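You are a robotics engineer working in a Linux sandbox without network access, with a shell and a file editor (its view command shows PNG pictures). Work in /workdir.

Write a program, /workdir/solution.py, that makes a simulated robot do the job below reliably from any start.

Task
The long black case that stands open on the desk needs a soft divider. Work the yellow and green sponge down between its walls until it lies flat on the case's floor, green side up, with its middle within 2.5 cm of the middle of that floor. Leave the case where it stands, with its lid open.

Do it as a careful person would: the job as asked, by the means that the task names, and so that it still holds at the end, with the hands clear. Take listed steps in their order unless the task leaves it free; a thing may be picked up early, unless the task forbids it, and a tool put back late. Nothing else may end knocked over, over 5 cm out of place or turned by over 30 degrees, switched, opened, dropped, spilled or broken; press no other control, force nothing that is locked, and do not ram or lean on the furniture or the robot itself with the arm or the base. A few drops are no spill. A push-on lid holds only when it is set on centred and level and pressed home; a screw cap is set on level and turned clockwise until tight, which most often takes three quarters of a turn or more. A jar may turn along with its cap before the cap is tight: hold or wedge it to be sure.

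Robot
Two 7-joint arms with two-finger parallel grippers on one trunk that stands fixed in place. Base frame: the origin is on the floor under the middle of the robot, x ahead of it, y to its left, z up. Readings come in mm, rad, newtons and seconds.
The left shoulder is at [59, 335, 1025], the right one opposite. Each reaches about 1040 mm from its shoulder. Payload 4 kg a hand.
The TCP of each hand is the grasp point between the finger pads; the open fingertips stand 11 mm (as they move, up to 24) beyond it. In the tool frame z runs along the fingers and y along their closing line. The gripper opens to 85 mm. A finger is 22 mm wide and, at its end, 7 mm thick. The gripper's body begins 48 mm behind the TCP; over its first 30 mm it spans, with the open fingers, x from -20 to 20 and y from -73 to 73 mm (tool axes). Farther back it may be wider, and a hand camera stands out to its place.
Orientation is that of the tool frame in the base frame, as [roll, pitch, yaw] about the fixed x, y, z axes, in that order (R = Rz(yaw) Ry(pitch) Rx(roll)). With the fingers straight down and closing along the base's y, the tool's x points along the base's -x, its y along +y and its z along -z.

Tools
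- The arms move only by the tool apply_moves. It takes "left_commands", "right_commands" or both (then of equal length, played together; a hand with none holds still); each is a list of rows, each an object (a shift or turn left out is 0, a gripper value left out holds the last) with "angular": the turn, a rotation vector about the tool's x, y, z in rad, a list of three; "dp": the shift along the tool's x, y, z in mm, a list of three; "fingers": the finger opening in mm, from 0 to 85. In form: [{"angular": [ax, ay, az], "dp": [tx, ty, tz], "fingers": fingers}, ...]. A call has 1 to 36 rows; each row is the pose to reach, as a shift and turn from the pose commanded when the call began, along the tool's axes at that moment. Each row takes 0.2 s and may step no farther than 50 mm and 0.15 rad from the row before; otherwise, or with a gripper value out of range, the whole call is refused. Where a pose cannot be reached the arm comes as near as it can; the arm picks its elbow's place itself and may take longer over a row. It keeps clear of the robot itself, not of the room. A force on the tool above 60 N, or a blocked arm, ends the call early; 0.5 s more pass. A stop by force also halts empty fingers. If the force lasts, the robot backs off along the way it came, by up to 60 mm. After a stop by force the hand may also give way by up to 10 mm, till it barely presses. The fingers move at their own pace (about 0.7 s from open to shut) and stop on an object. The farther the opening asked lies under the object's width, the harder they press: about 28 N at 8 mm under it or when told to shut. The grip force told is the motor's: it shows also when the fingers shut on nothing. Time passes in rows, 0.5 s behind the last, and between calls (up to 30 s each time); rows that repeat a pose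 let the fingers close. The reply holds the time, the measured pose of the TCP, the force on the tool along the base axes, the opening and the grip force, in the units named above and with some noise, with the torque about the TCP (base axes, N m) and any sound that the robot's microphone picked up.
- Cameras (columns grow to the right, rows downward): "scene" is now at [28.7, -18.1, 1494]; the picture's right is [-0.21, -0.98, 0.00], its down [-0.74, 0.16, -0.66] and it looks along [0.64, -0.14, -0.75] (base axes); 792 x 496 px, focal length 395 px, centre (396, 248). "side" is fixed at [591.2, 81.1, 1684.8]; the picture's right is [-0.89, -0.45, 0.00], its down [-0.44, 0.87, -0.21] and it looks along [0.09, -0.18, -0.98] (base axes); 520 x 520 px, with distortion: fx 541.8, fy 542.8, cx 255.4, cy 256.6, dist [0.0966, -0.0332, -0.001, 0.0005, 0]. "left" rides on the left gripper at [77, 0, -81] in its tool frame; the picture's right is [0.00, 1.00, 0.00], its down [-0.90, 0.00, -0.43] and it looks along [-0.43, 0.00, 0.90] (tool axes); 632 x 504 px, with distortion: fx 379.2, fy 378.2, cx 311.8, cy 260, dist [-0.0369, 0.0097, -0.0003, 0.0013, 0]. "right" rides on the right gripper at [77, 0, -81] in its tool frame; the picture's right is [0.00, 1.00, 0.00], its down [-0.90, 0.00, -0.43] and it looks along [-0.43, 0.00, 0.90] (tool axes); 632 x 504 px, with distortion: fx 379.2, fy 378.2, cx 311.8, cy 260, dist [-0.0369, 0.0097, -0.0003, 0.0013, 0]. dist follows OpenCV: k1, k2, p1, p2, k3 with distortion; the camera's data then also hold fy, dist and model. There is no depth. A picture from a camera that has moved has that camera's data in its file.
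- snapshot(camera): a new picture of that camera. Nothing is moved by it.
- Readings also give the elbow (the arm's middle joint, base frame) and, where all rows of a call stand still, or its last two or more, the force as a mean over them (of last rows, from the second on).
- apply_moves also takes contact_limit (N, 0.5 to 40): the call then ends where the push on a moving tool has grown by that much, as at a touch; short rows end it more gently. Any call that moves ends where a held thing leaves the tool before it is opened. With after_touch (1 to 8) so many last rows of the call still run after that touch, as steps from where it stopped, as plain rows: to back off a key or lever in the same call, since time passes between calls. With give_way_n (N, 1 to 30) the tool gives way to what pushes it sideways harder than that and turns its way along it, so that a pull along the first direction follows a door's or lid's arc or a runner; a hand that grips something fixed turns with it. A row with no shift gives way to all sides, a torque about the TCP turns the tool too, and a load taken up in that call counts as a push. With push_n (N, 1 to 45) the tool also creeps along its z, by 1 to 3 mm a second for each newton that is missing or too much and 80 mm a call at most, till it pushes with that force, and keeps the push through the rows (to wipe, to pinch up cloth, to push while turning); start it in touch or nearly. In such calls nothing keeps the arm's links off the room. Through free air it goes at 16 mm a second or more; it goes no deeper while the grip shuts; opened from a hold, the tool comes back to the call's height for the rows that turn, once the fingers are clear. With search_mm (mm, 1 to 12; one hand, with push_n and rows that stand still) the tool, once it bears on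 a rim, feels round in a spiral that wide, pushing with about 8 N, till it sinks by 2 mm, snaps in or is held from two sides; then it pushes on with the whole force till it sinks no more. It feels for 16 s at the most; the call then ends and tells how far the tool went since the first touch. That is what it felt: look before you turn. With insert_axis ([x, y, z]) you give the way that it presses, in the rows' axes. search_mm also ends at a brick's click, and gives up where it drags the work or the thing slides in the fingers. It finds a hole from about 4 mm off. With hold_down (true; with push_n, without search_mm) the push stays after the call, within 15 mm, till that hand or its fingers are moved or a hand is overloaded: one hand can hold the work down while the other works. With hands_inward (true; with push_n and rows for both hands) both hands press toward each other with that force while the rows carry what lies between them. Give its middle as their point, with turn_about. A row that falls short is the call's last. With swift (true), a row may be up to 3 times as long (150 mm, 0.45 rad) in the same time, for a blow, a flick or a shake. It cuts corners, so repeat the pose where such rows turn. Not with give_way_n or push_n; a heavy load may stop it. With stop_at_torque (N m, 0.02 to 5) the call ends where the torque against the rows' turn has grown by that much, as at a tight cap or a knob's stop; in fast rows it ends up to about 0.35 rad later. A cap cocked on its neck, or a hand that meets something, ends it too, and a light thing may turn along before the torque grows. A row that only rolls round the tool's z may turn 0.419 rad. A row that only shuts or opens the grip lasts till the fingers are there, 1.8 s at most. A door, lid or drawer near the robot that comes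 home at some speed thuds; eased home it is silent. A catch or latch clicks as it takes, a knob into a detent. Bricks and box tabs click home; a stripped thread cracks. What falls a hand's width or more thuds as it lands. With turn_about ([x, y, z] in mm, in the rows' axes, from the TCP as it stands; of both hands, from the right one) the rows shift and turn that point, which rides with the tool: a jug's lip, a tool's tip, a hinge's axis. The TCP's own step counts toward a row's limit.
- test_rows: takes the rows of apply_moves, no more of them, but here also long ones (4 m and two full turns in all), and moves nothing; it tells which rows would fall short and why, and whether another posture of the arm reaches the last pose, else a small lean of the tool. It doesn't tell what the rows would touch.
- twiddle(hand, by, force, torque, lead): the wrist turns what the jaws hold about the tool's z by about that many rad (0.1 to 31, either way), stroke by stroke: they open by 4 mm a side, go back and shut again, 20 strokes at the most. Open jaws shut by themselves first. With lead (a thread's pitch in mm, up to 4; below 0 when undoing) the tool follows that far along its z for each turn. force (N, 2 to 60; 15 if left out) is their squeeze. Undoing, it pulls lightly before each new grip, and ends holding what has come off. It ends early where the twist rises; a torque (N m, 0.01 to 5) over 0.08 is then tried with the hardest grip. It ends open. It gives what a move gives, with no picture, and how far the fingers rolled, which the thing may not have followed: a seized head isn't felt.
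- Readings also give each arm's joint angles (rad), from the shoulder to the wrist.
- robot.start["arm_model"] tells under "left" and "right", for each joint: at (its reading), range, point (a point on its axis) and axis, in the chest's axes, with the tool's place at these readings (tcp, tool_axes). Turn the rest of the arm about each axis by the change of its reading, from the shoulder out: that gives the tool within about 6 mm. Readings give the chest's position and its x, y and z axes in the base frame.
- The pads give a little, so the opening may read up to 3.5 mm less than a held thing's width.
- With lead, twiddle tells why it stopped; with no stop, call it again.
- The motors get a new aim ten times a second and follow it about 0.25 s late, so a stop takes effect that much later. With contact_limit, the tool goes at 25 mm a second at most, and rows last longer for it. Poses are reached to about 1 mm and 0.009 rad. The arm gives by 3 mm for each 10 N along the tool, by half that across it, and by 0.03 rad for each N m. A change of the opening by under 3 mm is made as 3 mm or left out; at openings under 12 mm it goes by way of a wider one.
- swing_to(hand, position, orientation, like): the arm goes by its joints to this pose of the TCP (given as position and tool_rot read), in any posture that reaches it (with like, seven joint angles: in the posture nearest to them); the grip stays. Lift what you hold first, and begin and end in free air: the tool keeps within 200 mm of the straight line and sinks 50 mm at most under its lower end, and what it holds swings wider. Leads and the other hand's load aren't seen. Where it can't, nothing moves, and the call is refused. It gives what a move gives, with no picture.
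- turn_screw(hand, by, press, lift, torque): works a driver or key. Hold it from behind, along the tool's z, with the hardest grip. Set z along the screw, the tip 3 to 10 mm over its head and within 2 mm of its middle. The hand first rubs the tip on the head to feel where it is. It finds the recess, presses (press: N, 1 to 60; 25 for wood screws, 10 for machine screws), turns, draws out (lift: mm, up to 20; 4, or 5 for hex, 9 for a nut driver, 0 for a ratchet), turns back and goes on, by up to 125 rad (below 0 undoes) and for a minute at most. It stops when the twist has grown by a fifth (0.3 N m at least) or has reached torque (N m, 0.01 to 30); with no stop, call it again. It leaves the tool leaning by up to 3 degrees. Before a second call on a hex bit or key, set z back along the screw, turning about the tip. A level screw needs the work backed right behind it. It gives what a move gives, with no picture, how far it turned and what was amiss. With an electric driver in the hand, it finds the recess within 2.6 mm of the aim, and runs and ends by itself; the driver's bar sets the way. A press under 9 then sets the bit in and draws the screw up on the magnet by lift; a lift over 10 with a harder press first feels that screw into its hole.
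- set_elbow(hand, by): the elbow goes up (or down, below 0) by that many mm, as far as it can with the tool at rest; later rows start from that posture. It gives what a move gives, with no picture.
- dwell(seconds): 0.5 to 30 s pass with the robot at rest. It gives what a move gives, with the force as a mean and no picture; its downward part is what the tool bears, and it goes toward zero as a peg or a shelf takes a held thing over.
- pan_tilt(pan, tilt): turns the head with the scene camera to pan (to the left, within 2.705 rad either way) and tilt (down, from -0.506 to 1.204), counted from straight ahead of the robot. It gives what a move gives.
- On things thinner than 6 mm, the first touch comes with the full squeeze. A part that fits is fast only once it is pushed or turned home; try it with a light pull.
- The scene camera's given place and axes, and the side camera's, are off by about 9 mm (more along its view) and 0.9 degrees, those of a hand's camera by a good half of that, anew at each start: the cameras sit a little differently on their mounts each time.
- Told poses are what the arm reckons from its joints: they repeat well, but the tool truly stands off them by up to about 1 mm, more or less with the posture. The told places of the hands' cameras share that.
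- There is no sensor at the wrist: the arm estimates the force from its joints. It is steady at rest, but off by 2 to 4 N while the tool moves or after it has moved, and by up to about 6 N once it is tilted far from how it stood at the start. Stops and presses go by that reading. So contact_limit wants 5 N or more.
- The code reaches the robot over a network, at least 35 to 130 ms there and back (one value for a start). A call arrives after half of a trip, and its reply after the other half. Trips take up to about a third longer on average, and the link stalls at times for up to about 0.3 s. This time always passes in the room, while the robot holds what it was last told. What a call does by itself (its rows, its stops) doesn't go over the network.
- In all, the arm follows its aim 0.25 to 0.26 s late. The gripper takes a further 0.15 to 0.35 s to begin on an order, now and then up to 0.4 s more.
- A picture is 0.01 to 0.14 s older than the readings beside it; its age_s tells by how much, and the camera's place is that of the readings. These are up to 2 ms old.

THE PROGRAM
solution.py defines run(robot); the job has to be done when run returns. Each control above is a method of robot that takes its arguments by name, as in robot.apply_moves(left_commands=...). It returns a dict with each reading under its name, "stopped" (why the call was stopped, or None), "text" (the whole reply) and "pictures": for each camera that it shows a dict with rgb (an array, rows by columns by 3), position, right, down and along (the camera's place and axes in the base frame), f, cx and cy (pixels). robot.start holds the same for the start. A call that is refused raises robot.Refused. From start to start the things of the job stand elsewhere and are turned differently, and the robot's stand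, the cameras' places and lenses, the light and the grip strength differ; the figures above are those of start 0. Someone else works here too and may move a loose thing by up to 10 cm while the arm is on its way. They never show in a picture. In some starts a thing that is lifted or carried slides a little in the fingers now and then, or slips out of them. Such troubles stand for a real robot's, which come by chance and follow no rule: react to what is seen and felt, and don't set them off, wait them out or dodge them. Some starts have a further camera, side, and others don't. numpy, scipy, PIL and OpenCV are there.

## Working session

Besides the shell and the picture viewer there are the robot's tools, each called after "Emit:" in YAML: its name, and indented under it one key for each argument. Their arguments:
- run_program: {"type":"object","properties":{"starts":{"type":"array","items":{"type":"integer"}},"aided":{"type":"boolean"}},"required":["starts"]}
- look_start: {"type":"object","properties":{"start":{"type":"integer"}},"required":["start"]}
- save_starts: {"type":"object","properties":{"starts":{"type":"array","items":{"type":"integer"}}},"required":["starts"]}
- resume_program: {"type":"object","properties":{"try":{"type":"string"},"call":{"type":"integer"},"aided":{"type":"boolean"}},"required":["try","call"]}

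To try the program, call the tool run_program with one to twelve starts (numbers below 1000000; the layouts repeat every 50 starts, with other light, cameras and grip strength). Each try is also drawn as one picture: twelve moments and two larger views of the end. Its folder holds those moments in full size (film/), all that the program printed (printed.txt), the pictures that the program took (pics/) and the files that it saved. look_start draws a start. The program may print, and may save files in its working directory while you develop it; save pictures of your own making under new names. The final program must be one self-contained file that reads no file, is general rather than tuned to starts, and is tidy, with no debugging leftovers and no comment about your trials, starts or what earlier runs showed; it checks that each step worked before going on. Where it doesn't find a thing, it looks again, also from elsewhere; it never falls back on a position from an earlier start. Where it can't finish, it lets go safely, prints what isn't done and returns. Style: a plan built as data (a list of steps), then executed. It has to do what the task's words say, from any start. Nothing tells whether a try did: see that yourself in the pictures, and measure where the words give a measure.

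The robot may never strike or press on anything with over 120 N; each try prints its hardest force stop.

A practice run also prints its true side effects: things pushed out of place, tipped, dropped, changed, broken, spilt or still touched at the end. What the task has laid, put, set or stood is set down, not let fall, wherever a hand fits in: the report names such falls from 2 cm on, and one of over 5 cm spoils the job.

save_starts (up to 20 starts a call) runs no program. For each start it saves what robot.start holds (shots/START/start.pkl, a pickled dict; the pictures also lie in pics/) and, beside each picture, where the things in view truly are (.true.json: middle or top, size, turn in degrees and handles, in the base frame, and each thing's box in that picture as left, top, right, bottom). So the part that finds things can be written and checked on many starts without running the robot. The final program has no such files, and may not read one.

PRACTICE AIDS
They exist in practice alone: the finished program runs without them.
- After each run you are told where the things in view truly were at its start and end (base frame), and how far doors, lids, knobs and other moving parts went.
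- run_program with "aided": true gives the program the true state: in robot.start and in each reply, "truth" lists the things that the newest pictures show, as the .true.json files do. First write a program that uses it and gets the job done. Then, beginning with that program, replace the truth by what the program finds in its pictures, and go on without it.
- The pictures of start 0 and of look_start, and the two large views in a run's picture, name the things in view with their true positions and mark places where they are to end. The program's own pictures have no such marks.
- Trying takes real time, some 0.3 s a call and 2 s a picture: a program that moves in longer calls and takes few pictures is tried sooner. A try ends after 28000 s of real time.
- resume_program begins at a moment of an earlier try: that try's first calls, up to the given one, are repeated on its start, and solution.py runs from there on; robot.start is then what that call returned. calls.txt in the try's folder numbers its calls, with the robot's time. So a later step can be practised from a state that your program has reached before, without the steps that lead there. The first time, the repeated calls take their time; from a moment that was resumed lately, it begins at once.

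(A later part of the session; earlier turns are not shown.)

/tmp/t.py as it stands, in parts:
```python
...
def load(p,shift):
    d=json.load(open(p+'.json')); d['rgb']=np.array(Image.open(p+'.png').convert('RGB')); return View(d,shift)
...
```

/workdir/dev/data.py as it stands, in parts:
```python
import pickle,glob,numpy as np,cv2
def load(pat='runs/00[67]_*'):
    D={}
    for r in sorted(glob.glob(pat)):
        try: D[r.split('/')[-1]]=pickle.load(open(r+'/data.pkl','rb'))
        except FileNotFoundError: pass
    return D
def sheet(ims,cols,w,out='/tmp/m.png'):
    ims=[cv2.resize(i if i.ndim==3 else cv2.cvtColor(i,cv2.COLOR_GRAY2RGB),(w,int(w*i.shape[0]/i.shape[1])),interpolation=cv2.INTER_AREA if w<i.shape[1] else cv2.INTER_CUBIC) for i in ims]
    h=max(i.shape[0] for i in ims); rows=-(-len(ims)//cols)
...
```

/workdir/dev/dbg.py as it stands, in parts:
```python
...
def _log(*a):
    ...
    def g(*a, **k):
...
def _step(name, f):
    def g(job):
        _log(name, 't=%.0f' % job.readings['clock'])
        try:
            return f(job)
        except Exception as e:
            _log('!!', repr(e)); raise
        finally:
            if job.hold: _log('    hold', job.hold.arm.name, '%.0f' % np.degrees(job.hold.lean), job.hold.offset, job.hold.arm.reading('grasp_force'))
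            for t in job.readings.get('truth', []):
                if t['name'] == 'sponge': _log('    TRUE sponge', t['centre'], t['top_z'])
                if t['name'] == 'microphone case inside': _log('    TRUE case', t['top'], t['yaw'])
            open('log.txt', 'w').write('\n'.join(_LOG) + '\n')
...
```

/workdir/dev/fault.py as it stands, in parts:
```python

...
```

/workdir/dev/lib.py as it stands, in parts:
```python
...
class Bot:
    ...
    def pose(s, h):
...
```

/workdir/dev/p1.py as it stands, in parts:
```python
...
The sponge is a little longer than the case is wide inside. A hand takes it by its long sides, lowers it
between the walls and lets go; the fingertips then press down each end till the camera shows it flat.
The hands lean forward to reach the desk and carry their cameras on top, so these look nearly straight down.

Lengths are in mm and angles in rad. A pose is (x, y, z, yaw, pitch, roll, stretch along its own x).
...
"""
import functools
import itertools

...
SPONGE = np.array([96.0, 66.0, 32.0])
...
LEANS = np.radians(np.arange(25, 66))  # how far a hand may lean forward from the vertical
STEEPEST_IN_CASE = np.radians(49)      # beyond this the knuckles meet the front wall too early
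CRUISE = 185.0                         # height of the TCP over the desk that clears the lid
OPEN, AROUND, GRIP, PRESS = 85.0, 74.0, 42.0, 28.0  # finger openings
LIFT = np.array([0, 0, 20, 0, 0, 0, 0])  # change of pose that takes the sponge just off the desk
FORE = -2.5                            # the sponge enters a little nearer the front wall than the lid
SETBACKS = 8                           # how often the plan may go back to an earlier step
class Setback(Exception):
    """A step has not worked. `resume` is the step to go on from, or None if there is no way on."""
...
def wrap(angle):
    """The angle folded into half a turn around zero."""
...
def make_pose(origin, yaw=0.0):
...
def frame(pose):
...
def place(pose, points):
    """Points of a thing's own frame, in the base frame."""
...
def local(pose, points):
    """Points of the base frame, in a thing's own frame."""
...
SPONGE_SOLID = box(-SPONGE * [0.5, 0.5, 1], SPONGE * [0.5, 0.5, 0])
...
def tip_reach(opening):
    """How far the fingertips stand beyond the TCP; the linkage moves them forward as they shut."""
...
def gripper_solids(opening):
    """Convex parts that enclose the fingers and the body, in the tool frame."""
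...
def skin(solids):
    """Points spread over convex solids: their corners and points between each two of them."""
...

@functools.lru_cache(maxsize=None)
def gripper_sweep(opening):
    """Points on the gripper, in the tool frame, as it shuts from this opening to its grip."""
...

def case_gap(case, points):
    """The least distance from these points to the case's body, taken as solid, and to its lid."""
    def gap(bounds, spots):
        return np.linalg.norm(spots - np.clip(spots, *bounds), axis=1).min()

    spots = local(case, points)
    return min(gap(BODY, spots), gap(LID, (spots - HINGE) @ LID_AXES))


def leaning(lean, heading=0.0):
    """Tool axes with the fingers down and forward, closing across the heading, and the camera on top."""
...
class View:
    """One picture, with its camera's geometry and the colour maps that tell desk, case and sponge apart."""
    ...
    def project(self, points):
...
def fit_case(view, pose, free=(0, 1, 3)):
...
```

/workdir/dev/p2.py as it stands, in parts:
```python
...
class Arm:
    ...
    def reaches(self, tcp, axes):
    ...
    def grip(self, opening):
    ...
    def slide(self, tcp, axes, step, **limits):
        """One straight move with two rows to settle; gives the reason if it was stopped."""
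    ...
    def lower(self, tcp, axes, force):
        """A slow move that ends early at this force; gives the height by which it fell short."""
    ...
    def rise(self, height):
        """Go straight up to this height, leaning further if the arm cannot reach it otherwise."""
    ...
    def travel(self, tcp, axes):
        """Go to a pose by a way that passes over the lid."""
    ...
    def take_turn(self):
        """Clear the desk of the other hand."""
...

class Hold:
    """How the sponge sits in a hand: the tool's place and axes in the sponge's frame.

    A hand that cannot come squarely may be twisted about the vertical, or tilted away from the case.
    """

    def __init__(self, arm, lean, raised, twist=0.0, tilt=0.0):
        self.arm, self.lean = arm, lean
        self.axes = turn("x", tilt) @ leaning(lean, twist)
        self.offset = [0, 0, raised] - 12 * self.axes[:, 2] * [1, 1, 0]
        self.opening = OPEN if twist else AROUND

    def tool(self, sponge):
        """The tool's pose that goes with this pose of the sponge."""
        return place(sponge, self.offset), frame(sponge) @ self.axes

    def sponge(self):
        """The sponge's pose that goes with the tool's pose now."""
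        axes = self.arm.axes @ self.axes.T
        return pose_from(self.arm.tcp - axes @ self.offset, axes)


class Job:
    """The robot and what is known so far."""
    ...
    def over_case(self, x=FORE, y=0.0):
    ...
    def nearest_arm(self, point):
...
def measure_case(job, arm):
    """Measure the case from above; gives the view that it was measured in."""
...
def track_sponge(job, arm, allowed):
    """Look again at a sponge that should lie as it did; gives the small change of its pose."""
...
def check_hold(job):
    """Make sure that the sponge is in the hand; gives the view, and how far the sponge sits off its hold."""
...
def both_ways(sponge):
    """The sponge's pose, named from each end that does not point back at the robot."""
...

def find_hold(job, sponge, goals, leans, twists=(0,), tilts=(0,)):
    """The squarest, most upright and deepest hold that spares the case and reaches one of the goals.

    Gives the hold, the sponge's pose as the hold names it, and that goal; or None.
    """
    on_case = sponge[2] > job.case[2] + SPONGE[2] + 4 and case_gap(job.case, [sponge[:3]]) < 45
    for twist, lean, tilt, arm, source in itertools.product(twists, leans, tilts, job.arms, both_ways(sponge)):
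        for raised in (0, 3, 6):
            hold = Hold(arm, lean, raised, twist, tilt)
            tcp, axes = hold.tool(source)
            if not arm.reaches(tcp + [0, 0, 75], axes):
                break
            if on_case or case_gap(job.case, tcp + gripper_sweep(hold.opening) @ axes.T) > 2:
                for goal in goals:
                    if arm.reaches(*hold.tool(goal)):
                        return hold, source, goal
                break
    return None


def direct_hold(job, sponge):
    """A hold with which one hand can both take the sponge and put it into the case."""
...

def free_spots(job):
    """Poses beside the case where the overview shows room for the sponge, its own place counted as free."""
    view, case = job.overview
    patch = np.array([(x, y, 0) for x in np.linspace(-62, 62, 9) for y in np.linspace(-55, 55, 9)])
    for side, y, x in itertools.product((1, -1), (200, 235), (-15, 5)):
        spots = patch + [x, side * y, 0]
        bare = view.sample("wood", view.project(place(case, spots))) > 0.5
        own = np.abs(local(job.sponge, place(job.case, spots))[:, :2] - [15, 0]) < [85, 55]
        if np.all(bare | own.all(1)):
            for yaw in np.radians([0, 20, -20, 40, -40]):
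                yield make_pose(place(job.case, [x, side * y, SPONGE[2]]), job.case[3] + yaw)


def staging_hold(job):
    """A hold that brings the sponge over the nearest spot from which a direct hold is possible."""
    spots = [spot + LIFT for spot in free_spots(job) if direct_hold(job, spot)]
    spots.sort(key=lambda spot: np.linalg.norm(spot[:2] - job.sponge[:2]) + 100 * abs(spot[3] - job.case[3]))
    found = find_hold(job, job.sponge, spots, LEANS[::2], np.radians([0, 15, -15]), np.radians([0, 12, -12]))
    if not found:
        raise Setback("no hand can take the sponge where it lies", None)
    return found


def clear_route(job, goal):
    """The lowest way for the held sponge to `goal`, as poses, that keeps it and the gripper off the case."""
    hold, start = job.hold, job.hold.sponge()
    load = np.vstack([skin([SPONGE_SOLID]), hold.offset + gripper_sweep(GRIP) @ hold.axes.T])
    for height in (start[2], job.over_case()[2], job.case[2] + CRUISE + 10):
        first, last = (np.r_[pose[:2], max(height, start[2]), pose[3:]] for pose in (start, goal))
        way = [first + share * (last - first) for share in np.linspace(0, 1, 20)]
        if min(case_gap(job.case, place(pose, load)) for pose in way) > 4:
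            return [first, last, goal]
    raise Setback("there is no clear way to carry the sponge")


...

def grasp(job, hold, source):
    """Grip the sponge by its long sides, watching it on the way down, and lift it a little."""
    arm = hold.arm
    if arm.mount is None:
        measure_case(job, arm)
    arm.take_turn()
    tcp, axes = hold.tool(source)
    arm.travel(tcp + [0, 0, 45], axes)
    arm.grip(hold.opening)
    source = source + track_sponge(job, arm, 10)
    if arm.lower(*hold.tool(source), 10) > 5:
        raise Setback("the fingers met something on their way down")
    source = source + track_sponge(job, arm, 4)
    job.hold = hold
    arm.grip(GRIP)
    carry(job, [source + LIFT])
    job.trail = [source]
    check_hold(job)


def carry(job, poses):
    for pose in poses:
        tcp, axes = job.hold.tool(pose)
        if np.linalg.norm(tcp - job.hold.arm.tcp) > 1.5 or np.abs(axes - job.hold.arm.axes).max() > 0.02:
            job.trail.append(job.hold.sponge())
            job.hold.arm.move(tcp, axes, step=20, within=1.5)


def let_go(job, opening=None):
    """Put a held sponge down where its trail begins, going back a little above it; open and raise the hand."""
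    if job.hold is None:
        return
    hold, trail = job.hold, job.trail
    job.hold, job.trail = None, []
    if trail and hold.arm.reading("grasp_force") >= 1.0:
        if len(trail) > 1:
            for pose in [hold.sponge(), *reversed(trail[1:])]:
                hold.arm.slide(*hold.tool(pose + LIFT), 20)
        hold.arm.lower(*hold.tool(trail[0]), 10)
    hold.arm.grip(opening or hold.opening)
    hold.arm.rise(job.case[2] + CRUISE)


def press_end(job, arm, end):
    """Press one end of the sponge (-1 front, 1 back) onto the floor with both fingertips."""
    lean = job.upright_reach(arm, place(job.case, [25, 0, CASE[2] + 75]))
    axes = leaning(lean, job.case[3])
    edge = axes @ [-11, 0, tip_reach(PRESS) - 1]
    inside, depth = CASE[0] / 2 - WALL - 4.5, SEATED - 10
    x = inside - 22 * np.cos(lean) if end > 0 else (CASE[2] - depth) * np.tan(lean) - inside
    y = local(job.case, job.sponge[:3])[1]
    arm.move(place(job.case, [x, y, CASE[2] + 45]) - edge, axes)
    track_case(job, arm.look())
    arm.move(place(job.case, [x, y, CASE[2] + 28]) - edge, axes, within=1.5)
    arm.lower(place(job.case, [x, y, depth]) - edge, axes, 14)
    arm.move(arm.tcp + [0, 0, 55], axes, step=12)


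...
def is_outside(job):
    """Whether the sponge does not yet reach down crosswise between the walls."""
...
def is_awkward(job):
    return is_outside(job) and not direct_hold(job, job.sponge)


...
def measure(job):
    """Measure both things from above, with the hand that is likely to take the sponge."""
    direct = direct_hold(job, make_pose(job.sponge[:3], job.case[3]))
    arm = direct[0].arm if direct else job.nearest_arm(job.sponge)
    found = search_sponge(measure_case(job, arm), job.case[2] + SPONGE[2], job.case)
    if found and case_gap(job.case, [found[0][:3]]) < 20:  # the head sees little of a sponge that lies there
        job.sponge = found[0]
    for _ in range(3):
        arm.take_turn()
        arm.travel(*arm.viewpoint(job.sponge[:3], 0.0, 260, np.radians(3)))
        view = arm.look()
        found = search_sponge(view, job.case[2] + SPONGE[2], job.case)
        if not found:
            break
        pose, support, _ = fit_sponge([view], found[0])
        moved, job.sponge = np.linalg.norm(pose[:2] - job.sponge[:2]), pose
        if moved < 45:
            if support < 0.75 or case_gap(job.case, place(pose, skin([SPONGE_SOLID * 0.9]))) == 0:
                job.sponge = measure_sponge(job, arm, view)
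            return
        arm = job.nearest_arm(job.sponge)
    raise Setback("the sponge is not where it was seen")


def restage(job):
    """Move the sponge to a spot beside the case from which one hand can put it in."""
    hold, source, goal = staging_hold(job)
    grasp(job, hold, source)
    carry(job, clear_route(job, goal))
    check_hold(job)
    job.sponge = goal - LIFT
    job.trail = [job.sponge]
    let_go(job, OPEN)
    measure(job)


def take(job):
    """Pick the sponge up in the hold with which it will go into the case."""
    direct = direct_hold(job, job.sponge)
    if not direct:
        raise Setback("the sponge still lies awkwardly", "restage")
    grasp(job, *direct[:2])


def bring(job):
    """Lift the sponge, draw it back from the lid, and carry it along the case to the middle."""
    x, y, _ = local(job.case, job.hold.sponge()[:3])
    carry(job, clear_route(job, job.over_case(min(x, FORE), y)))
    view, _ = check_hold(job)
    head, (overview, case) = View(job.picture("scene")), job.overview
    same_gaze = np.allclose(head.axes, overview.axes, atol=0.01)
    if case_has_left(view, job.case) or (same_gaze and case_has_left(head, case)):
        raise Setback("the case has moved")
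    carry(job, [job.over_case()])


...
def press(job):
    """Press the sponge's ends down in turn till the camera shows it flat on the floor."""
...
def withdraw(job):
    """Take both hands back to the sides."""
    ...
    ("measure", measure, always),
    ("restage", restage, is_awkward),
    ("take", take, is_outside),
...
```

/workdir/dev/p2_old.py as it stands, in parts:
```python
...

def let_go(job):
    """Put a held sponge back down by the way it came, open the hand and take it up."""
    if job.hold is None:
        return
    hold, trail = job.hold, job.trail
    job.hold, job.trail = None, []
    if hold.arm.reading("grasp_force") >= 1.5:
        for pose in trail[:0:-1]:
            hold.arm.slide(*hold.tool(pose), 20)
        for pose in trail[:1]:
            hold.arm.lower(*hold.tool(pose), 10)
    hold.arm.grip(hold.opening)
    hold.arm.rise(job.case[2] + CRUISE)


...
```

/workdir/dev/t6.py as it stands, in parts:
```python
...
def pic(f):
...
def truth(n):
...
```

```bash
cd /workdir && cp dev/p1.py dev/p1_v22.py && cp dev/p2.py dev/p2_v22.py && python - <<'E'
def rep(old,new):
    global s
    assert s.count(old)==1,(s.count(old),old)
    s=s.replace(old,new)
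def between(a,b,new):
    global s
    i=s.index(a); j=s.index(b,i)
    s=s[:i]+new+s[j:]
s=open('dev/p1.py').read()
rep('import functools\n','')
rep('OPEN, AROUND, GRIP, PRESS = 85.0, 74.0, 42.0, 28.0  # finger openings','OPEN, GRIP, PRESS = 85.0, 42.0, 28.0   # finger openings')
between('@functools.lru_cache','def case_gap','''def gripper_skin(*openings):
    """Points on the gripper at these openings, in the tool frame."""
    return np.vstack([skin(gripper_solids(opening)) for opening in openings])


def fingertips(axes):
    """The way from the TCP to the edge with which the leaning fingers press."""
    return axes @ [-11, 0, tip_reach(PRESS) - 1]


''')
rep('''between the walls and lets go; the fingertips then press down each end till the camera shows it flat.
''','''between the walls and lets go; the fingertips then press down each end till the camera shows it flat.
A sponge that lies too near the case or too far off for that grip is first slid to a better spot.
''')
open('dev/p1.py','w').write(s)

s=open('dev/p2.py').read()
between('class Hold:','    def tool(','''class Hold:
    """How the sponge sits in a hand: the tool's place and axes in the sponge's frame."""

    def __init__(self, arm, lean, raised=0.0):
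        self.arm, self.axes = arm, leaning(lean)
        self.offset = np.array([-12 * np.sin(lean), 0, raised])

''')
between('def find_hold(','def free_spots','''def find_hold(job, sponge):
    """The most upright hold in which one hand can take the sponge, sparing the case, and put it in.

    Gives the hold and the sponge's pose as that hold names it; or None.
    """
    on_case = sponge[2] > job.case[2] + SPONGE[2] + 4 and case_gap(job.case, [sponge[:3]]) < 45
    gripper = gripper_skin(OPEN, (OPEN + GRIP) / 2, GRIP)
    for lean, arm, source in itertools.product(LEANS[LEANS <= STEEPEST_IN_CASE], job.arms, both_ways(sponge)):
        hold = Hold(arm, lean)
        tcp, axes = hold.tool(source)
        if arm.reaches(tcp + [0, 0, 75], axes) and arm.reaches(*hold.tool(job.over_case())):
            if on_case or case_gap(job.case, tcp + gripper @ axes.T) > 4:
                return hold, source
    return None


''')
between('def staging_hold(','def clear_route','''def drag_route(job, arm):
    """The tool's poses for sliding the sponge, and then turning it, to the nearest spot that has a hold."""
    start = job.sponge
    body, gripper = place(start, skin([SPONGE_SOLID * 0.9])), gripper_skin(PRESS)
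    spots = [spot for spot in free_spots(job) if find_hold(job, spot)]
    spots.sort(key=lambda spot: np.linalg.norm(spot[:2] - start[:2]) + 100 * abs(spot[3] - job.case[3]))
    for spot in spots:
        way = np.linspace(0, 1, 8)[:, None] * (spot[:3] - start[:3])
        if min(case_gap(job.case, body + step) for step in way) == 0:
            continue
        half = wrap(spot[3] - start[3]) / 2
        stops = [(start[:3] + step, -half) for step in way] + [(spot[:3], 0.0), (spot[:3], half)]
        for lean in LEANS[::2]:
            tools = [(point, leaning(lean, heading)) for point, heading in stops]
            route = [(point - [0, 0, DENT] - fingertips(axes), axes) for point, axes in tools]
            if all(arm.reaches(tcp + [0, 0, 75], axes) and case_gap(job.case, tcp + gripper @ axes.T) > 4
                   for tcp, axes in route):
                return route[:1] + route[-3:]
    raise Setback("the sponge can neither be taken where it lies nor slid from there", None)


''')
rep('hold.offset + gripper_sweep(GRIP) @ hold.axes.T','hold.offset + gripper_skin(GRIP) @ hold.axes.T')
between('def grasp(job','def carry(','''def hover(job, arm, tcp, axes):
    """Bring the open hand above a pose at the sponge and look again; gives the change of the sponge's pose."""
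    if arm.mount is None:
        measure_case(job, arm)
    arm.take_turn()
    arm.grip(OPEN)
    arm.travel(tcp + [0, 0, 45], axes)
    return track_sponge(job, arm, 10)


''')
rep('def let_go(job, opening=None):','def let_go(job):')
rep('hold.arm.grip(opening or hold.opening)','hold.arm.grip(OPEN)')
rep('''    edge = axes @ [-11, 0, tip_reach(PRESS) - 1]
''','''    edge = fingertips(axes)
''')
rep('return is_outside(job) and not direct_hold(job, job.sponge)','return is_outside(job) and not find_hold(job, job.sponge)')
rep('''    direct = direct_hold(job, make_pose(job.sponge[:3], job.case[3]))
    arm = direct[0].arm if direct else job.nearest_arm(job.sponge)
''','''    likely = find_hold(job, make_pose(job.sponge[:3], job.case[3]))
    arm = likely[0].arm if likely else job.nearest_arm(job.sponge)
''')
between('def restage(job):','def bring(job)','''def drag(job):
    """Slide the sponge, with two fingertips on its top, to a spot from which one hand can put it in."""
    arm = job.nearest_arm(job.sponge)
    route = drag_route(job, arm)
    hover(job, arm, *route[0])
    arm.grip(PRESS)
    if arm.lower(*route[0], 14) > DENT:
        raise Setback("the fingers met something on their way down")
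    for (before, _), (tcp, axes) in itertools.pairwise(route):
        if np.linalg.norm(tcp - before) > 1 and arm.slide(tcp, axes, 6, contact_limit=20):
            raise Setback("the sponge would not slide")
    job.sponge = make_pose(arm.tcp + fingertips(arm.axes) + [0, 0, DENT], job.case[3])
    arm.rise(job.case[2] + CRUISE)
    measure(job)


def take(job):
    """Grip the sponge by its long sides, watching it on the way down, and lift it a little."""
    found = find_hold(job, job.sponge)
    if not found:
        raise Setback("the sponge still lies awkwardly", "drag")
    hold, source = found
    source = source + hover(job, hold.arm, *hold.tool(source))
    if hold.arm.lower(*hold.tool(source), 10) > 5:
        raise Setback("the fingers met something on their way down")
    source = source + track_sponge(job, hold.arm, 4)
    job.hold = hold
    hold.arm.grip(GRIP)
    carry(job, [source + LIFT])
    job.trail = [source]
    check_hold(job)


''')
s=s.replace('let_go(job, OPEN)','let_go(job)')
rep('''"restage")
        heights''','''"drag")
        heights''')
rep('("restage", restage, is_awkward)','("drag", drag, is_awkward)')
open('dev/p2.py','w').write(s)
s=open('dev/p1.py').read()
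rep('''FORE = -2.5 ''','''DENT = 6.0                             # how deep the fingertips press into the sponge to slide it
FORE = -2.5 ''')
open('dev/p1.py','w').write(s)
E
sed -i "s/'%.0f' % np.degrees(job.hold.lean)/'%.0f' % np.degrees(np.arcsin(job.hold.axes[0, 2]))/" dev/dbg.py
grep -n "hold.lean\|\.opening\|direct_hold\|restage\|grasp(" dev/p2.py dev/dbg.py dev/fault.py
cat > dev/t8.py <<'E'
import sys,pickle,time,types; sys.path.insert(0,'dev'); sys.path.insert(0,'.')
from t6 import pic,truth
exec(open('dev/p1.py').read()+open('dev/p2.py').read())
np.set_printoptions(precision=0,suppress=True)
def mk(run):
    n=int(run.split('start')[1]); st=pickle.load(open('shots/%d/start.pkl'%n,'rb'))
    job=Job(types.SimpleNamespace(start=st)); c,s=truth(n)
    v=View(pic('runs/%s/pics/006_scene.png'%run)); job.case=make_pose(c)
    job.overview=v,fit_case(v,job.case)[0]
    px=v.project(place(make_pose(s+[0,0,16]),SPONGE_SOLID*1.5)); cv2.fillConvexPoly(v.wood,cv2.convexHull(px.astype(np.int32)),1)
    return job,c,s
def plan(job,p,yaw):
    job.sponge=make_pose(p,np.radians(yaw))
    d=find_hold(job,job.sponge)
    if d: return '%s%d'%(d[0].arm.name[0].upper(),round(np.degrees(np.arcsin(d[0].axes[0,2]))))
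    arm=job.nearest_arm(job.sponge)
    try: r=drag_route(job,arm)
    except Setback: return '---'
    t,a=r[-1]; g=local(job.case,t+fingertips(a))
    return '%s%d>%d,%d'%(arm.name[0],round(np.degrees(np.arccos(-a[2,2]))),round(g[0]),round(g[1]))
if __name__=='__main__':
  for run in sys.argv[1:] or ['010_start18','010_start10','009_start0','009_start7']:
    job,c,s=mk(run); print(run,c,plan(job,s+[0,0,16],0))
    for dx,yaw in ((-90,0),(-48,0),(0,0),(48,0),(90,0),(0,30),(0,-30),(0,60),(0,-60),(0,90)):
        t=time.time(); print('  dx %3d yaw %3d'%(dx,yaw),' '.join('%-11s'%plan(job,c+[dx,dy,32],yaw) for dy in (143,155,165,175,185,200,230,265,350)),'%.1fs'%(time.time()-t))
E
python dev/t8.py
```

```text
010_start18 [ 850. -100.  750.] l29>5,200
  dx -90 yaw   0 R25         R25         R25         R25         R25         R27         R31         R37         L44         0.1s
  dx -48 yaw   0 l25>-15,200 l25>-15,200 l25>-15,200 R31         R32         R35         R39         L44         L44         1.8s
  dx   0 yaw   0 l29>5,200   l29>5,200   l27>5,200   l27>5,200   l27>5,200   L44         L44         L44         L44         3.0s
  dx  48 yaw   0 l35>5,200   l37>5,200   l37>5,200   l35>5,200   l35>5,200   L44         L44         L44         L44         3.0s
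  dx  90 yaw   0 l55>5,200   l43>5,200   l45>5,200   l43>5,200   l43>5,200   L44         L44         L44         L44         3.0s
  dx   0 yaw  30 ---         ---         l31>5,200   l31>5,200   l29>5,200   R37         R40         L44         L44         2.9s
  dx   0 yaw -30 ---         ---         L44         L44         L44         L44         L44         L44         L44         1.3s
  dx   0 yaw  60 ---         ---         l43>5,200   l41>5,200   l39>5,200   R46         l33>5,235   l33>5,235   l33>5,235   4.6s
  dx   0 yaw -60 ---         L44         L44         L44         L44         L44         L44         L44         L44         0.7s
  dx   0 yaw  90 ---         l45>5,200   l45>5,200   l49>5,200   l45>5,200   l45>5,200   l61>5,235   l61>5,235   l61>5,235   5.2s
010_start10 [ 850. -150.  750.] R40
  dx -90 yaw   0 R25         R25         R25         R25         R25         R25         R25         R29         R45         0.1s
  dx -48 yaw   0 r35>-15,200 l25>-15,200 l25>-15,200 R25         R26         R28         R32         R37         l25>-15,235 2.3s
  dx   0 yaw   0 r35>-15,200 l33>5,200   l31>5,200   l31>5,200   R35         R37         R41         R47         l27>5,235   3.0s
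  dx  48 yaw   0 r59>-15,200 l41>5,200   l41>5,200   l39>5,200   l39>5,200   R47         l35>5,235   l33>5,235   l29>5,235   4.5s
  dx  90 yaw   0 ---         l47>5,200   l49>5,200   l47>5,200   l47>5,200   l45>5,200   l43>5,235   l41>5,235   l37>5,235   5.2s
  dx   0 yaw  30 ---         ---         l37>5,200   l37>5,200   l35>5,200   R32         R35         R38         R49         3.0s
  dx   0 yaw -30 ---         ---         l35>5,200   l35>5,200   l35>5,200   l35>5,200   l31>5,235   l31>5,235   l31>5,235   5.7s
  dx   0 yaw  60 ---         ---         l41>5,200   l53>5,200   l51>5,200   R42         R44         R48         l41>5,235   4.0s
  dx   0 yaw -60 ---         ---         l49>5,200   l49>5,200   l49>5,200   l49>5,200   l41>5,235   l41>5,235   l41>5,235   5.3s
  dx   0 yaw  90 ---         ---         l47>5,200   l45>5,200   l43>5,200   l59>-15,200 l47>5,235   l47>5,235   l47>5,235   5.5s
009_start0 [ 800. -100.  750.] L33
  dx -90 yaw   0 R25         R25         R25         R25         R25         R25         R25         R28         L33         0.1s
  dx -48 yaw   0 l25>-15,200 l25>-15,200 l25>-15,200 R25         R25         R25         R30         L33         L33         2.1s
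  dx   0 yaw   0 l25>5,200   l25>5,200   l25>5,200   l25>5,200   R32         L33         L33         L33         L33         3.1s
  dx  48 yaw   0 l29>5,200   l27>5,200   l27>5,200   l27>5,200   L33         L33         L33         L33         L33         2.8s
  dx  90 yaw   0 l55>5,200   l39>5,200   l39>5,200   l39>5,200   l37>5,200   L33         L33         L33         L33         3.0s
  dx   0 yaw  30 ---         ---         l25>5,200   l25>5,200   R27         R28         R31         L33         L33         3.0s
  dx   0 yaw -30 ---         ---         L33         L33         L33         L33         L33         L33         L33         1.6s
  dx   0 yaw  60 ---         ---         l27>5,200   l27>5,200   R33         R34         R37         R41         L33         2.8s
  dx   0 yaw -60 ---         L33         L33         L33         L33         L33         L33         L33         L33         1.1s
  dx   0 yaw  90 ---         l35>5,200   l31>5,200   l47>5,200   l43>5,200   l39>5,200   l31>5,235   l31>5,235   l31>5,235   5.7s
009_start7 [750. -50. 750.] L25
  dx -90 yaw   0 L25         L25         L25         L25         L25         L25         L25         L25         L25         0.1s
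  dx -48 yaw   0 l25>-15,200 l25>-15,200 l25>-15,200 L25         L25         L25         L25         L25         L25         1.8s
  dx   0 yaw   0 l25>5,200   l25>5,200   l25>5,200   l25>5,200   L25         L25         L25         L25         L25         2.3s
  dx  48 yaw   0 l25>5,200   l25>5,200   l25>5,200   l25>5,200   L25         L25         L25         L25         L25         2.3s
  dx  90 yaw   0 l55>5,200   l39>5,200   l39>5,200   l39>5,200   l37>5,200   L25         L25         L25         L25         3.0s
  dx   0 yaw  30 ---         ---         l25>5,200   l25>5,200   L25         L25         L25         L25         L25         2.4s
  dx   0 yaw -30 ---         ---         L25         L25         L25         L25         L25         L25         L25         1.3s
  dx   0 yaw  60 ---         ---         l25>5,200   L25         L25         L25         L25         L25         L25         3.1s
  dx   0 yaw -60 ---         L25         L25         L25         L25         L25         L25         L25         L25         1.2s
  dx   0 yaw  90 L25         L25         L25         L25         L25         L25         L25         L25         L25         0.2s
```

```bash
cd /workdir && python - <<'E'
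def rep(old,new):
    global s
    assert s.count(old)==1,(s.count(old),old)
    s=s.replace(old,new)
s=open('dev/p2.py').read()
rep('''        stops = [(start[:3] + step, -half) for step in way] + [(spot[:3], 0.0), (spot[:3], half)]
''','''        stops = [(start[:3] + step, -half) for step in way] + [(spot[:3], half)]
''')
rep('return route[:1] + route[-3:]','return route[:1] + route[-2:]')
rep('''    for (before, _), (tcp, axes) in itertools.pairwise(route):
        if np.linalg.norm(tcp - before) > 1 and arm.slide(tcp, axes, 6, contact_limit=20):
''','''    for tcp, axes in route[1:]:
        if arm.slide(tcp, axes, 6, contact_limit=20):
''')
rep('(200, 235), (-15, 5)','(205, 235), (-15, 5)')
open('dev/p2.py','w').write(s)
E
cat > dev/fault3.py <<'E'

# ---- first shove the sponge to an awkward pose, then run the job afresh
_TARGETS = {720: (20, 146, 0), 732: (0, 190, 45), 575: (30, 175, 90), 744: (70, 150, 0), 724: (-20, 200, -50), 617: (60, 260, 70),
            594: (40, 175, 25), 709: (-50, 146, 0), 590: (0, 200, -70), 730: (0, 230, 80), 715: (50, 200, -35), 576: (10, 147, 0)}
_run = run
class _Proxy:
    def __init__(self, robot, start): self._r, self.start = robot, start
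    def __getattr__(self, k): return getattr(self._r, k)
def run(robot):
    st = robot.start
    dx, dy, yaw = _TARGETS[round(st['left_position'][0] + st['left_position'][1])]
    job = Job(robot)
    for f in (ready, survey, measure): f(job)
    arm = job.arms[0]; arm.take_turn()
    goal = place(job.case, [dx, dy, 32]); half = np.radians(yaw) / 2
    mid = job.sponge[:3] * [1, 0, 1] + [0, max(job.sponge[1], job.case[1] + 190), 0]
    stops = [(job.sponge[:3], -half), (mid, -half), (mid, half), (goal, half)]
    lean = next(l for l in LEANS if all(arm.reaches(p + [0, 0, 70], leaning(l, h)) for p, h in stops))
    route = [(p - [0, 0, DENT] - fingertips(leaning(lean, h)), leaning(lean, h)) for p, h in stops]
    hover(job, arm, *route[0]); arm.grip(PRESS); arm.lower(*route[0], 14)
    for tcp, axes in route[1:]: arm.slide(tcp, axes, 6, contact_limit=20)
    arm.rise(job.case[2] + CRUISE); withdraw(job)
    _log('SHOVED to', dx, dy, yaw, '=', goal)
    _run(_Proxy(robot, {**st, **job.readings, 'pictures': {n: robot.snapshot(camera=n)['pictures'][n] for n in ('left', 'right')}}))
E
cat dev/p1.py dev/p2.py dev/dbg.py dev/fault3.py > solution.py && python -c "import solution; print('ok')"
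```

```text
ok
```

Emit:
run_program:
  starts: [0,1,2,3,5,7,9,10,11,13,14,19]
  aided: true

```text
start 0: the program ran to its end; ended at 182 s after 116 calls; force stops 0; side effects: none; picture: runs/024_start0/film.png
truly, at the start (base frame, mm): sponge middle [848.0, 89.0, 766.0]; microphone case inside top [800.0, -100.0, 755.0], turned -90.0 degrees; microphone case middle [800.0, -100.0, 776.0], turned -90.0 degrees
truly, at the end (base frame, mm): sponge middle [799.0, -99.0, 772.0]; microphone case inside top [799.0, -100.0, 755.0], turned -90.0 degrees
truly, parts that move: microphone case lid turns from 0 (shut) to 115 (open) degrees: 115 at the start, 115 to 115 on the way, 115 at the end; tape stop key slides from 0 (shut) to 4 (open) mm: -0 at the start, -0 to -0 on the way, -0 at the end
The sponge lies flat across the case, 2 mm from the middle of its floor.

start 1: the program ran to its end; ended at 245 s after 155 calls; force stops 0; side effects: none; picture: runs/024_start1/film.png
truly, at the start (base frame, mm): sponge middle [802.0, 162.0, 766.0]; microphone case inside top [850.0, -100.0, 755.0], turned -90.0 degrees
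truly, at the end (base frame, mm): sponge middle [850.0, -99.0, 771.0]; microphone case inside top [850.0, -100.0, 755.0], turned -90.0 degrees
truly, parts that move: microphone case lid turns from 0 (shut) to 115 (open) degrees: 115 at the start, 115 to 115 on the way, 115 at the end; tape stop key slides from 0 (shut) to 4 (open) mm: -0 at the start, -0 to -0 on the way, -0 at the end; tape play key slides from 0 (shut) to 4 (open) mm: -0 at the start, -0 to -0 on the way, -0 at the end
The sponge lies flat across the case, 3 mm from the middle of its floor.

start 2: the program ran to its end; ended at 191 s after 115 calls; force stops 0; side effects: none; picture: runs/024_start2/film.png
truly, at the start (base frame, mm): sponge middle [768.0, 81.0, 766.0]; microphone case inside top [800.0, -150.0, 755.0], turned -90.0 degrees; microphone case middle [800.0, -150.0, 776.0], turned -90.0 degrees; microphone case lid middle [875.0, -150.0, 848.0], turned to 115.0 degrees (shut 0.0, open 115.0)
truly, at the end (base frame, mm): sponge middle [799.0, -149.0, 772.0]; microphone case inside top [799.0, -150.0, 755.0], turned -90.0 degrees; microphone case middle [799.0, -150.0, 776.0], turned -90.0 degrees; microphone case lid middle [874.0, -150.0, 848.0], turned to 115.0 degrees (shut 0.0, open 115.0)
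truly, parts that move: microphone case lid turns from 0 (shut) to 115 (open) degrees: 115 at the start, 115 to 115 on the way, 115 at the end; tape stop key slides from 0 (shut) to 4 (open) mm: -0 at the start, -0 to -0 on the way, -0 at the end; tape play key slides from 0 (shut) to 4 (open) mm: -0 at the start, -0 to -0 on the way, -0 at the end
The sponge lies flat across the case, 2 mm from the middle of its floor.

start 3: the program ran to its end; ended at 164 s after 101 calls; force stops 0; side effects: none; picture: runs/024_start3/film.png
truly, at the start (base frame, mm): sponge middle [763.0, 197.0, 766.0]; microphone case inside top [800.0, -50.0, 755.0], turned -90.0 degrees; microphone case middle [800.0, -50.0, 776.0], turned -90.0 degrees; microphone case lid middle [875.0, -50.0, 848.0], turned to 115.0 degrees (shut 0.0, open 115.0)
truly, at the end (base frame, mm): sponge middle [797.0, -50.0, 771.0]; microphone case inside top [797.0, -50.0, 755.0], turned -90.0 degrees
truly, parts that move: microphone case lid turns from 0 (shut) to 115 (open) degrees: 115 at the start, 115 to 115 on the way, 115 at the end; tape stop key slides from 0 (shut) to 4 (open) mm: -0 at the start, -0 to -0 on the way, -0 at the end; tape play key slides from 0 (shut) to 4 (open) mm: -0 at the start, -0 to -0 on the way, -0 at the end
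The sponge lies flat across the case, 2 mm from the middle of its floor.

start 5: the program ran to its end; ended at 190 s after 115 calls; force stops 0; side effects: none; picture: runs/024_start5/film.png
truly, at the start (base frame, mm): sponge middle [779.0, 96.0, 766.0]; microphone case inside top [750.0, -100.0, 755.0], turned -90.0 degrees; microphone case middle [750.0, -100.0, 776.0], turned -90.0 degrees; microphone case lid middle [825.0, -100.0, 848.0], turned to 115.0 degrees (shut 0.0, open 115.0)
truly, at the end (base frame, mm): sponge middle [748.0, -101.0, 771.0]; microphone case inside top [748.0, -100.0, 755.0], turned -90.0 degrees; microphone case middle [748.0, -100.0, 776.0], turned -90.0 degrees; microphone case lid middle [823.0, -100.0, 848.0], turned to 115.0 degrees (shut 0.0, open 115.0)
truly, parts that move: microphone case lid turns from 0 (shut) to 115 (open) degrees: 115 at the start, 115 to 115 on the way, 115 at the end; tape stop key slides from 0 (shut) to 4 (open) mm: -0 at the start, -0 to -0 on the way, -0 at the end
The sponge lies flat across the case, 3 mm from the middle of its floor.

start 7: the program ran to its end; ended at 193 s after 119 calls; force stops 0; side effects: none; picture: runs/024_start7/film.png
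truly, at the start (base frame, mm): sponge middle [738.0, 208.0, 766.0]; microphone case inside top [750.0, -50.0, 755.0], turned -90.0 degrees; microphone case middle [750.0, -50.0, 776.0], turned -90.0 degrees; microphone case lid middle [825.0, -50.0, 848.0], turned to 115.0 degrees (shut 0.0, open 115.0)
truly, at the end (base frame, mm): sponge middle [751.0, -51.0, 771.0]; microphone case inside top [751.0, -52.0, 755.0], turned -92.0 degrees; microfibre cloth middle [820.0, -549.0, 753.0], its own corners [[655.0, -380.0, 753.0], [653.0, -703.0, 754.0], [976.0, -712.0, 753.0], [978.0, -389.0, 755.0]], 100% lying open
truly, parts that move: microphone case lid turns from 0 (shut) to 115 (open) degrees: 115 at the start, 114.9 to 115 on the way, 115 at the end; tape stop key slides from 0 (shut) to 4 (open) mm: -0 at the start, -0 to -0 on the way, -0 at the end; tape play key slides from 0 (shut) to 4 (open) mm: -0 at the start, -0 to -0 on the way, -0 at the end
The sponge lies flat across the case, 2 mm from the middle of its floor.

start 9: the program ran to its end; ended at 165 s after 101 calls; force stops 0; side effects: none; picture: runs/024_start9/film.png
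truly, at the start (base frame, mm): sponge middle [728.0, 130.0, 766.0]; microphone case inside top [750.0, -50.0, 755.0], turned -90.0 degrees; microphone case middle [750.0, -50.0, 776.0], turned -90.0 degrees; microphone case lid middle [825.0, -50.0, 848.0], turned to 115.0 degrees (shut 0.0, open 115.0)
truly, at the end (base frame, mm): sponge middle [748.0, -49.0, 771.0]; microphone case inside top [748.0, -50.0, 755.0], turned -90.0 degrees; microfibre cloth middle [820.0, -549.0, 753.0], its own corners [[655.0, -380.0, 753.0], [653.0, -703.0, 754.0], [976.0, -712.0, 753.0], [978.0, -389.0, 755.0]], 100% lying open
truly, parts that move: microphone case lid turns from 0 (shut) to 115 (open) degrees: 115 at the start, 115 to 115 on the way, 115 at the end; tape stop key slides from 0 (shut) to 4 (open) mm: -0 at the start, -0 to -0 on the way, -0 at the end
The sponge lies flat across the case, 3 mm from the middle of its floor.

start 10: the program crashed; ended at 46 s after 23 calls; force stops 0; side effects: none; picture: runs/024_start10/film.png
truly, at the start (base frame, mm): sponge middle [860.0, 54.0, 766.0]; microphone case inside top [850.0, -150.0, 755.0], turned -90.0 degrees
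truly, at the end (base frame, mm): sponge middle [860.0, 54.0, 766.0]; microphone case inside top [850.0, -150.0, 755.0], turned -90.0 degrees
truly, parts that move: microphone case lid turns from 0 (shut) to 115 (open) degrees: 115 at the start, 115 to 115 on the way, 115 at the end; headphone level knob turns from 0 (shut) to 270 (open) degrees: 0 at the start, 0 to 0 on the way, 0 at the end; desktop rack power switch turns from -12 (shut) to 12 (open) degrees: 12 at the start, 12 to 12 on the way, 12 at the end; tape stop key slides from 0 (shut) to 4 (open) mm: -0 at the start, -0 to -0 on the way, -0 at the end
Traceback (most recent call last):
  File "solution.py", line 1023, in run
    lean = next(l for l in LEANS if all(arm.reaches(p + [0, 0, 70], leaning(l, h)) for p, h in stops))
StopIteration

start 11: the program ran to its end; ended at 196 s after 124 calls; force stops 0; side effects: none; picture: runs/024_start11/film.png
truly, at the start (base frame, mm): sponge middle [814.0, 180.0, 766.0]; microphone case inside top [800.0, -50.0, 755.0], turned -90.0 degrees; microphone case middle [800.0, -50.0, 776.0], turned -90.0 degrees; microphone case lid middle [875.0, -50.0, 848.0], turned to 115.0 degrees (shut 0.0, open 115.0)
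truly, at the end (base frame, mm): sponge middle [798.0, -49.0, 771.0]; microphone case inside top [798.0, -50.0, 755.0], turned -90.0 degrees
truly, parts that move: microphone case lid turns from 0 (shut) to 115 (open) degrees: 115 at the start, 115 to 115 on the way, 115 at the end; tape stop key slides from 0 (shut) to 4 (open) mm: -0 at the start, -0 to -0 on the way, -0 at the end; tape play key slides from 0 (shut) to 4 (open) mm: -0 at the start, -0 to -0 on the way, -0 at the end; tape rewind key slides from 0 (shut) to 4 (open) mm: -0 at the start, -0 to -0 on the way, -0 at the end; top grey drawer unit drawer slides from 0 (shut) to 455 (open) mm: 0 at the start, 0 to 0 on the way, 0 at the end
The sponge lies flat across the case, 3 mm from the middle of its floor.

start 13: the program ran to its end; ended at 184 s after 116 calls; force stops 0; side effects: none; picture: runs/024_start13/film.png
truly, at the start (base frame, mm): sponge middle [758.0, 142.0, 766.0]; microphone case inside top [800.0, -50.0, 755.0], turned -90.0 degrees
truly, at the end (base frame, mm): sponge middle [798.0, -50.0, 771.0]; microphone case inside top [798.0, -50.0, 755.0], turned -90.0 degrees
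truly, parts that move: microphone case lid turns from 0 (shut) to 115 (open) degrees: 115 at the start, 115 to 115 on the way, 115 at the end; tape stop key slides from 0 (shut) to 4 (open) mm: -0 at the start, -0 to -0 on the way, -0 at the end
The sponge lies flat across the case, 3 mm from the middle of its floor.

start 14: the program ran to its end; ended at 184 s after 115 calls; force stops 0; side effects: none; picture: runs/024_start14/film.png
truly, at the start (base frame, mm): sponge middle [770.0, 91.0, 766.0]; microphone case inside top [750.0, -100.0, 755.0], turned -90.0 degrees; microphone case middle [750.0, -100.0, 776.0], turned -90.0 degrees; microphone case lid middle [825.0, -100.0, 848.0], turned to 115.0 degrees (shut 0.0, open 115.0)
truly, at the end (base frame, mm): sponge middle [750.0, -101.0, 771.0]; microphone case inside top [750.0, -100.0, 755.0], turned -90.0 degrees; microphone case middle [750.0, -100.0, 776.0], turned -90.0 degrees; microphone case lid middle [824.0, -100.0, 848.0], turned to 115.0 degrees (shut 0.0, open 115.0)
truly, parts that move: microphone case lid turns from 0 (shut) to 115 (open) degrees: 115 at the start, 115 to 115 on the way, 115 at the end; tape stop key slides from 0 (shut) to 4 (open) mm: -0 at the start, -0 to -0 on the way, -0 at the end; lead test button slides from 0 (shut) to 2 (open) mm: -0 at the start, -0 to -0 on the way, -0 at the end
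The sponge lies flat across the case, 3 mm from the middle of its floor.

start 19: the program ran to its end; ended at 203 s after 124 calls; force stops 0; side effects: none; picture: runs/024_start19/film.png
truly, at the start (base frame, mm): sponge middle [765.0, 123.0, 766.0]; microphone case inside top [800.0, -100.0, 755.0], turned -90.0 degrees; microphone case middle [800.0, -100.0, 776.0], turned -90.0 degrees; microphone case lid middle [875.0, -100.0, 848.0], turned to 115.0 degrees (shut 0.0, open 115.0)
truly, at the end (base frame, mm): sponge middle [799.0, -101.0, 771.0]; microphone case inside top [799.0, -100.0, 755.0], turned -90.0 degrees
truly, parts that move: microphone case lid turns from 0 (shut) to 115 (open) degrees: 115 at the start, 115 to 115 on the way, 115 at the end; tape stop key slides from 0 (shut) to 4 (open) mm: -0 at the start, -0 to -0 on the way, -0 at the end
The sponge lies flat across the case, 2 mm from the middle of its floor.
```

```bash
cd /workdir && for s in 7 1 5 13 11 19 14 0; do echo "=== $s"; sed -n '/SHOVED/,/^take/p' runs/024_start$s/log.txt | grep -v "mount_shift\|^ready\|^survey" | awk '!/TRUE/ || (/TRUE case/ && $0!=last) {print} /TRUE case/ {last=$0}' | cut -c1-110; grep "hold " runs/024_start$s/log.txt | grep -v check| head -1; done
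```

```text
=== 7
SHOVED to 70 150 0 = [818.9 101.1 781.2]
    TRUE case [751.0, -52.0, 755.0] -91.0
    fit_case [758.4 -34.5 750.   -0.3   0.    0.   96. ] 0.95 948
measure t=58
    fit_case [750.8 -51.1 749.7  -0.8   0.    0.   96. ] 0.97 564
    fit_sponge [816.2 105.8 781.7   1.    0.    0.   96. ] 1.00 308
drag t=76
    fit_sponge [816.5 105.  781.7   0.8   0.    0.   96. ] 1.00 308
    fit_case [751.6 -51.2 749.6  -1.3   0.    0.   96. ] 0.99 582
    fit_sponge [756.7 144.3 781.6   9.1   0.    0.   96. ] 1.00 308
    TRUE case [752.0, -52.0, 755.0] -92.0
take t=102
    hold left 25 [-5.1  0.   0. ] 5.4
=== 1
SHOVED to 0 230 80 = [848.2 131.5 782.1]
    TRUE case [850.0, -100.0, 755.0] -90.0
    fit_case [861.4 -89.5 750.   -1.2   0.    0.   96. ] 0.95 948
measure t=60
    fit_case [849.5 -98.7 750.    0.2   0.    0.   96. ] 0.99 585
    fit_sponge [846.2 135.5 782.   79.8   0.    0.   96. ] 1.00 308
drag t=77
    fit_sponge [846.  135.4 782.   79.9   0.    0.   96. ] 1.00 298
    fit_case [849.7 -98.5 750.6   0.2   0.    0.   96. ] 1.00 675
    fit_sponge [830.  135.3 782.6   8.3   0.    0.   96. ] 0.99 308
take t=104
    hold right 41 [-7.9  0.   0. ] 4.6
=== 5
SHOVED to 30 175 90 = [779.1  73.6 781.7]
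    TRUE case [750.0, -100.0, 755.0] -90.0
    fit_case [777.3 -98.1 750.    0.    0.    0.   96. ] 0.97 948
measure t=58
    fit_case [ 750.2 -101.3  751.1    0.3    0.     0.    96. ] 0.97 753
    fit_sponge [776.3  77.5 783.1  88.    0.    0.   96. ] 1.00 316
drag t=76
    fit_sponge [777.1  79.  783.1  87.8   0.    0.   96. ] 1.00 308
    fit_case [ 750.1 -101.1  750.7    0.2    0.     0.    96. ] 1.00 609
    fit_sponge [753.  103.  782.7   5.    0.    0.   96. ] 1.00 308
take t=103
    hold left 25 [-5.1  0.   0. ] 5.0
=== 13
SHOVED to 40 175 25 = [838.6 126.4 782.2]
    TRUE case [800.0, -50.0, 755.0] -90.0
    fit_case [789.9 -63.  750.   -0.3   0.    0.   96. ] 0.75 948
measure t=55
    fit_case [800.4 -48.6 750.1   0.5   0.    0.   96. ] 0.99 582
    fit_sponge [834.2 127.6 782.1  25.7   0.    0.   96. ] 1.00 308
drag t=72
    fit_sponge [834.3 127.7 782.1  25.6   0.    0.   96. ] 1.00 308
    fit_case [800.5 -48.9 749.8   0.5   0.    0.   96. ] 1.00 606
    fit_sponge [801.1 156.7 781.8   3.9   0.    0.   96. ] 1.00 308
take t=96
    hold left 27 [-5.4  0.   0. ] 4.7
=== 11
SHOVED to 60 260 70 = [861.1 209.1 781.9]
    TRUE case [800.0, -50.0, 755.0] -90.0
    fit_case [799.1 -83.2 750.   -0.1   0.    0.   96. ] 0.90 948
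measure t=60
    fit_case [798.  -50.6 750.9  -0.6   0.    0.   96. ] 0.99 561
    fit_case [797.9 -50.2 750.1  -0.6   0.    0.   96. ] 0.94 567
    fit_sponge [857.2 209.1 782.1  68.8   0.    0.   96. ] 1.00 308
drag t=82
    fit_sponge [856.8 207.6 782.1  69.    0.    0.   96. ] 1.00 308
    fit_case [797.9 -50.  750.3  -0.5   0.    0.   96. ] 0.94 591
    fit_sponge [801.1 181.8 782.3   7.3   0.    0.   96. ] 1.00 308
take t=108
    hold left 26 [-5.3  0.   0. ] 5.4
=== 19
SHOVED to -50 146 0 = [747.8  43.5 783.1]
    TRUE case [800.0, -100.0, 755.0] -90.0
    fit_case [800.8 -96.8 750.    0.5   0.    0.   96. ] 0.72 948
measure t=73
    fit_case [ 799.1 -100.1  749.6    0.1    0.     0.    96. ] 0.98 588
    fit_sponge [745.6  48.6 781.6   0.7   0.    0.   96. ] 1.00 308
drag t=92
    fit_sponge [745.7  48.5 781.6   0.5   0.    0.   96. ] 0.96 308
    fit_case [ 800.3 -101.9  750.9    0.7    0.     0.    96. ] 0.98 546
    fit_sponge [784.  103.  782.9   0.8   0.    0.   96. ] 1.00 308
take t=125
    hold right 31 [-6.2  0.   0. ] 5.0
=== 14
SHOVED to 10 147 0 = [759.3  44.8 782.4]
    TRUE case [750.0, -100.0, 755.0] -90.0
    fit_case [748.6 -93.7 750.   -0.4   0.    0.   96. ] 0.96 948
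measure t=55
    fit_case [ 749.2 -101.4  750.6   -0.1    0.     0.    96. ] 0.99 549
    fit_sponge [757.1  48.4 782.6  -0.6   0.    0.   96. ] 1.00 308
drag t=74
    fit_sponge [757.3  49.5 782.6  -0.8   0.    0.   96. ] 0.99 308
    fit_case [ 749.3 -101.7  750.2   -0.1    0.     0.    96. ] 0.98 555
    fit_sponge [753.8 103.8 782.2  -0.1   0.    0.   96. ] 1.00 308
take t=98
    hold left 25 [-5.1  0.   0. ] 5.5
=== 0
SHOVED to 20 146 0 = [820.6  45.8 781.5]
    TRUE case [800.0, -100.0, 755.0] -90.0
    fit_case [810.5 -96.7 750.   -0.1   0.    0.   96. ] 0.96 948
measure t=55
    fit_case [ 799.6 -100.1  749.8   -0.4    0.     0.    96. ] 1.00 564
    fit_sponge [820.5  49.8 781.8  -0.3   0.    0.   96. ] 1.00 308
drag t=72
    fit_sponge [820.8  49.7 781.8  -0.5   0.    0.   96. ] 1.00 308
    fit_case [ 799.4 -100.2  749.7   -0.4    0.     0.    96. ] 1.00 591
    fit_sponge [805.3 104.2 781.7  -0.4   0.    0.   96. ] 1.00 308
take t=97
    hold left 33 [-6.5  0.   0. ] 5.4
```

```bash
cd /workdir && ls runs/024_start7/film; sed -n '38,58p' runs/024_start7/calls.txt | tr '\n' ';'; ls runs/024_start7/pics | grep png | tr '\n' ' '; python dev/mont.py runs/024_start7/film/0[3-6]*.png -c 2 -w 790 -g 0.7
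```

```text
00_0s.png
01_16s.png
02_28s.png
03_49s.png
04_66s.png
05_78s.png
06_95s.png
07_105s.png
08_125s.png
09_149s.png
10_166s.png
11_193s.png
38 72.1 s apply_moves;39 72.2 s snapshot;40 73.8 s apply_moves;41 76.0 s apply_moves;42 76.0 s snapshot;43 78.3 s apply_moves;44 79.9 s apply_moves;45 80.0 s snapshot;46 81.6 s apply_moves;47 84.4 s apply_moves;48 88.3 s apply_moves;49 89.5 s apply_moves;50 91.9 s apply_moves;51 93.1 s apply_moves;52 94.7 s apply_moves;53 96.9 s apply_moves;54 98.0 s apply_moves;55 98.1 s snapshot;56 99.8 s apply_moves;57 101.9 s apply_moves;58 102.0 s snapshot;000_left.png 000_right.png 000_scene.png 000_side.png 006_scene.png 009_left.png 011_left.png 015_left.png 018_left.png 022_left.png 034_left.png 035_right.png 039_scene.png 043_left.png 045_left.png 049_left.png 052_left.png 056_left.png 069_left.png 073_left.png 077_left.png 079_left.png 084_left.png 087_left.png 088_scene.png 090_left.png 099_right.png 101_right.png 105_right.png 107_right.png 110_right.png 116_right.png 123_right.png 130_right.png 140_right.png 142_right.png 
```

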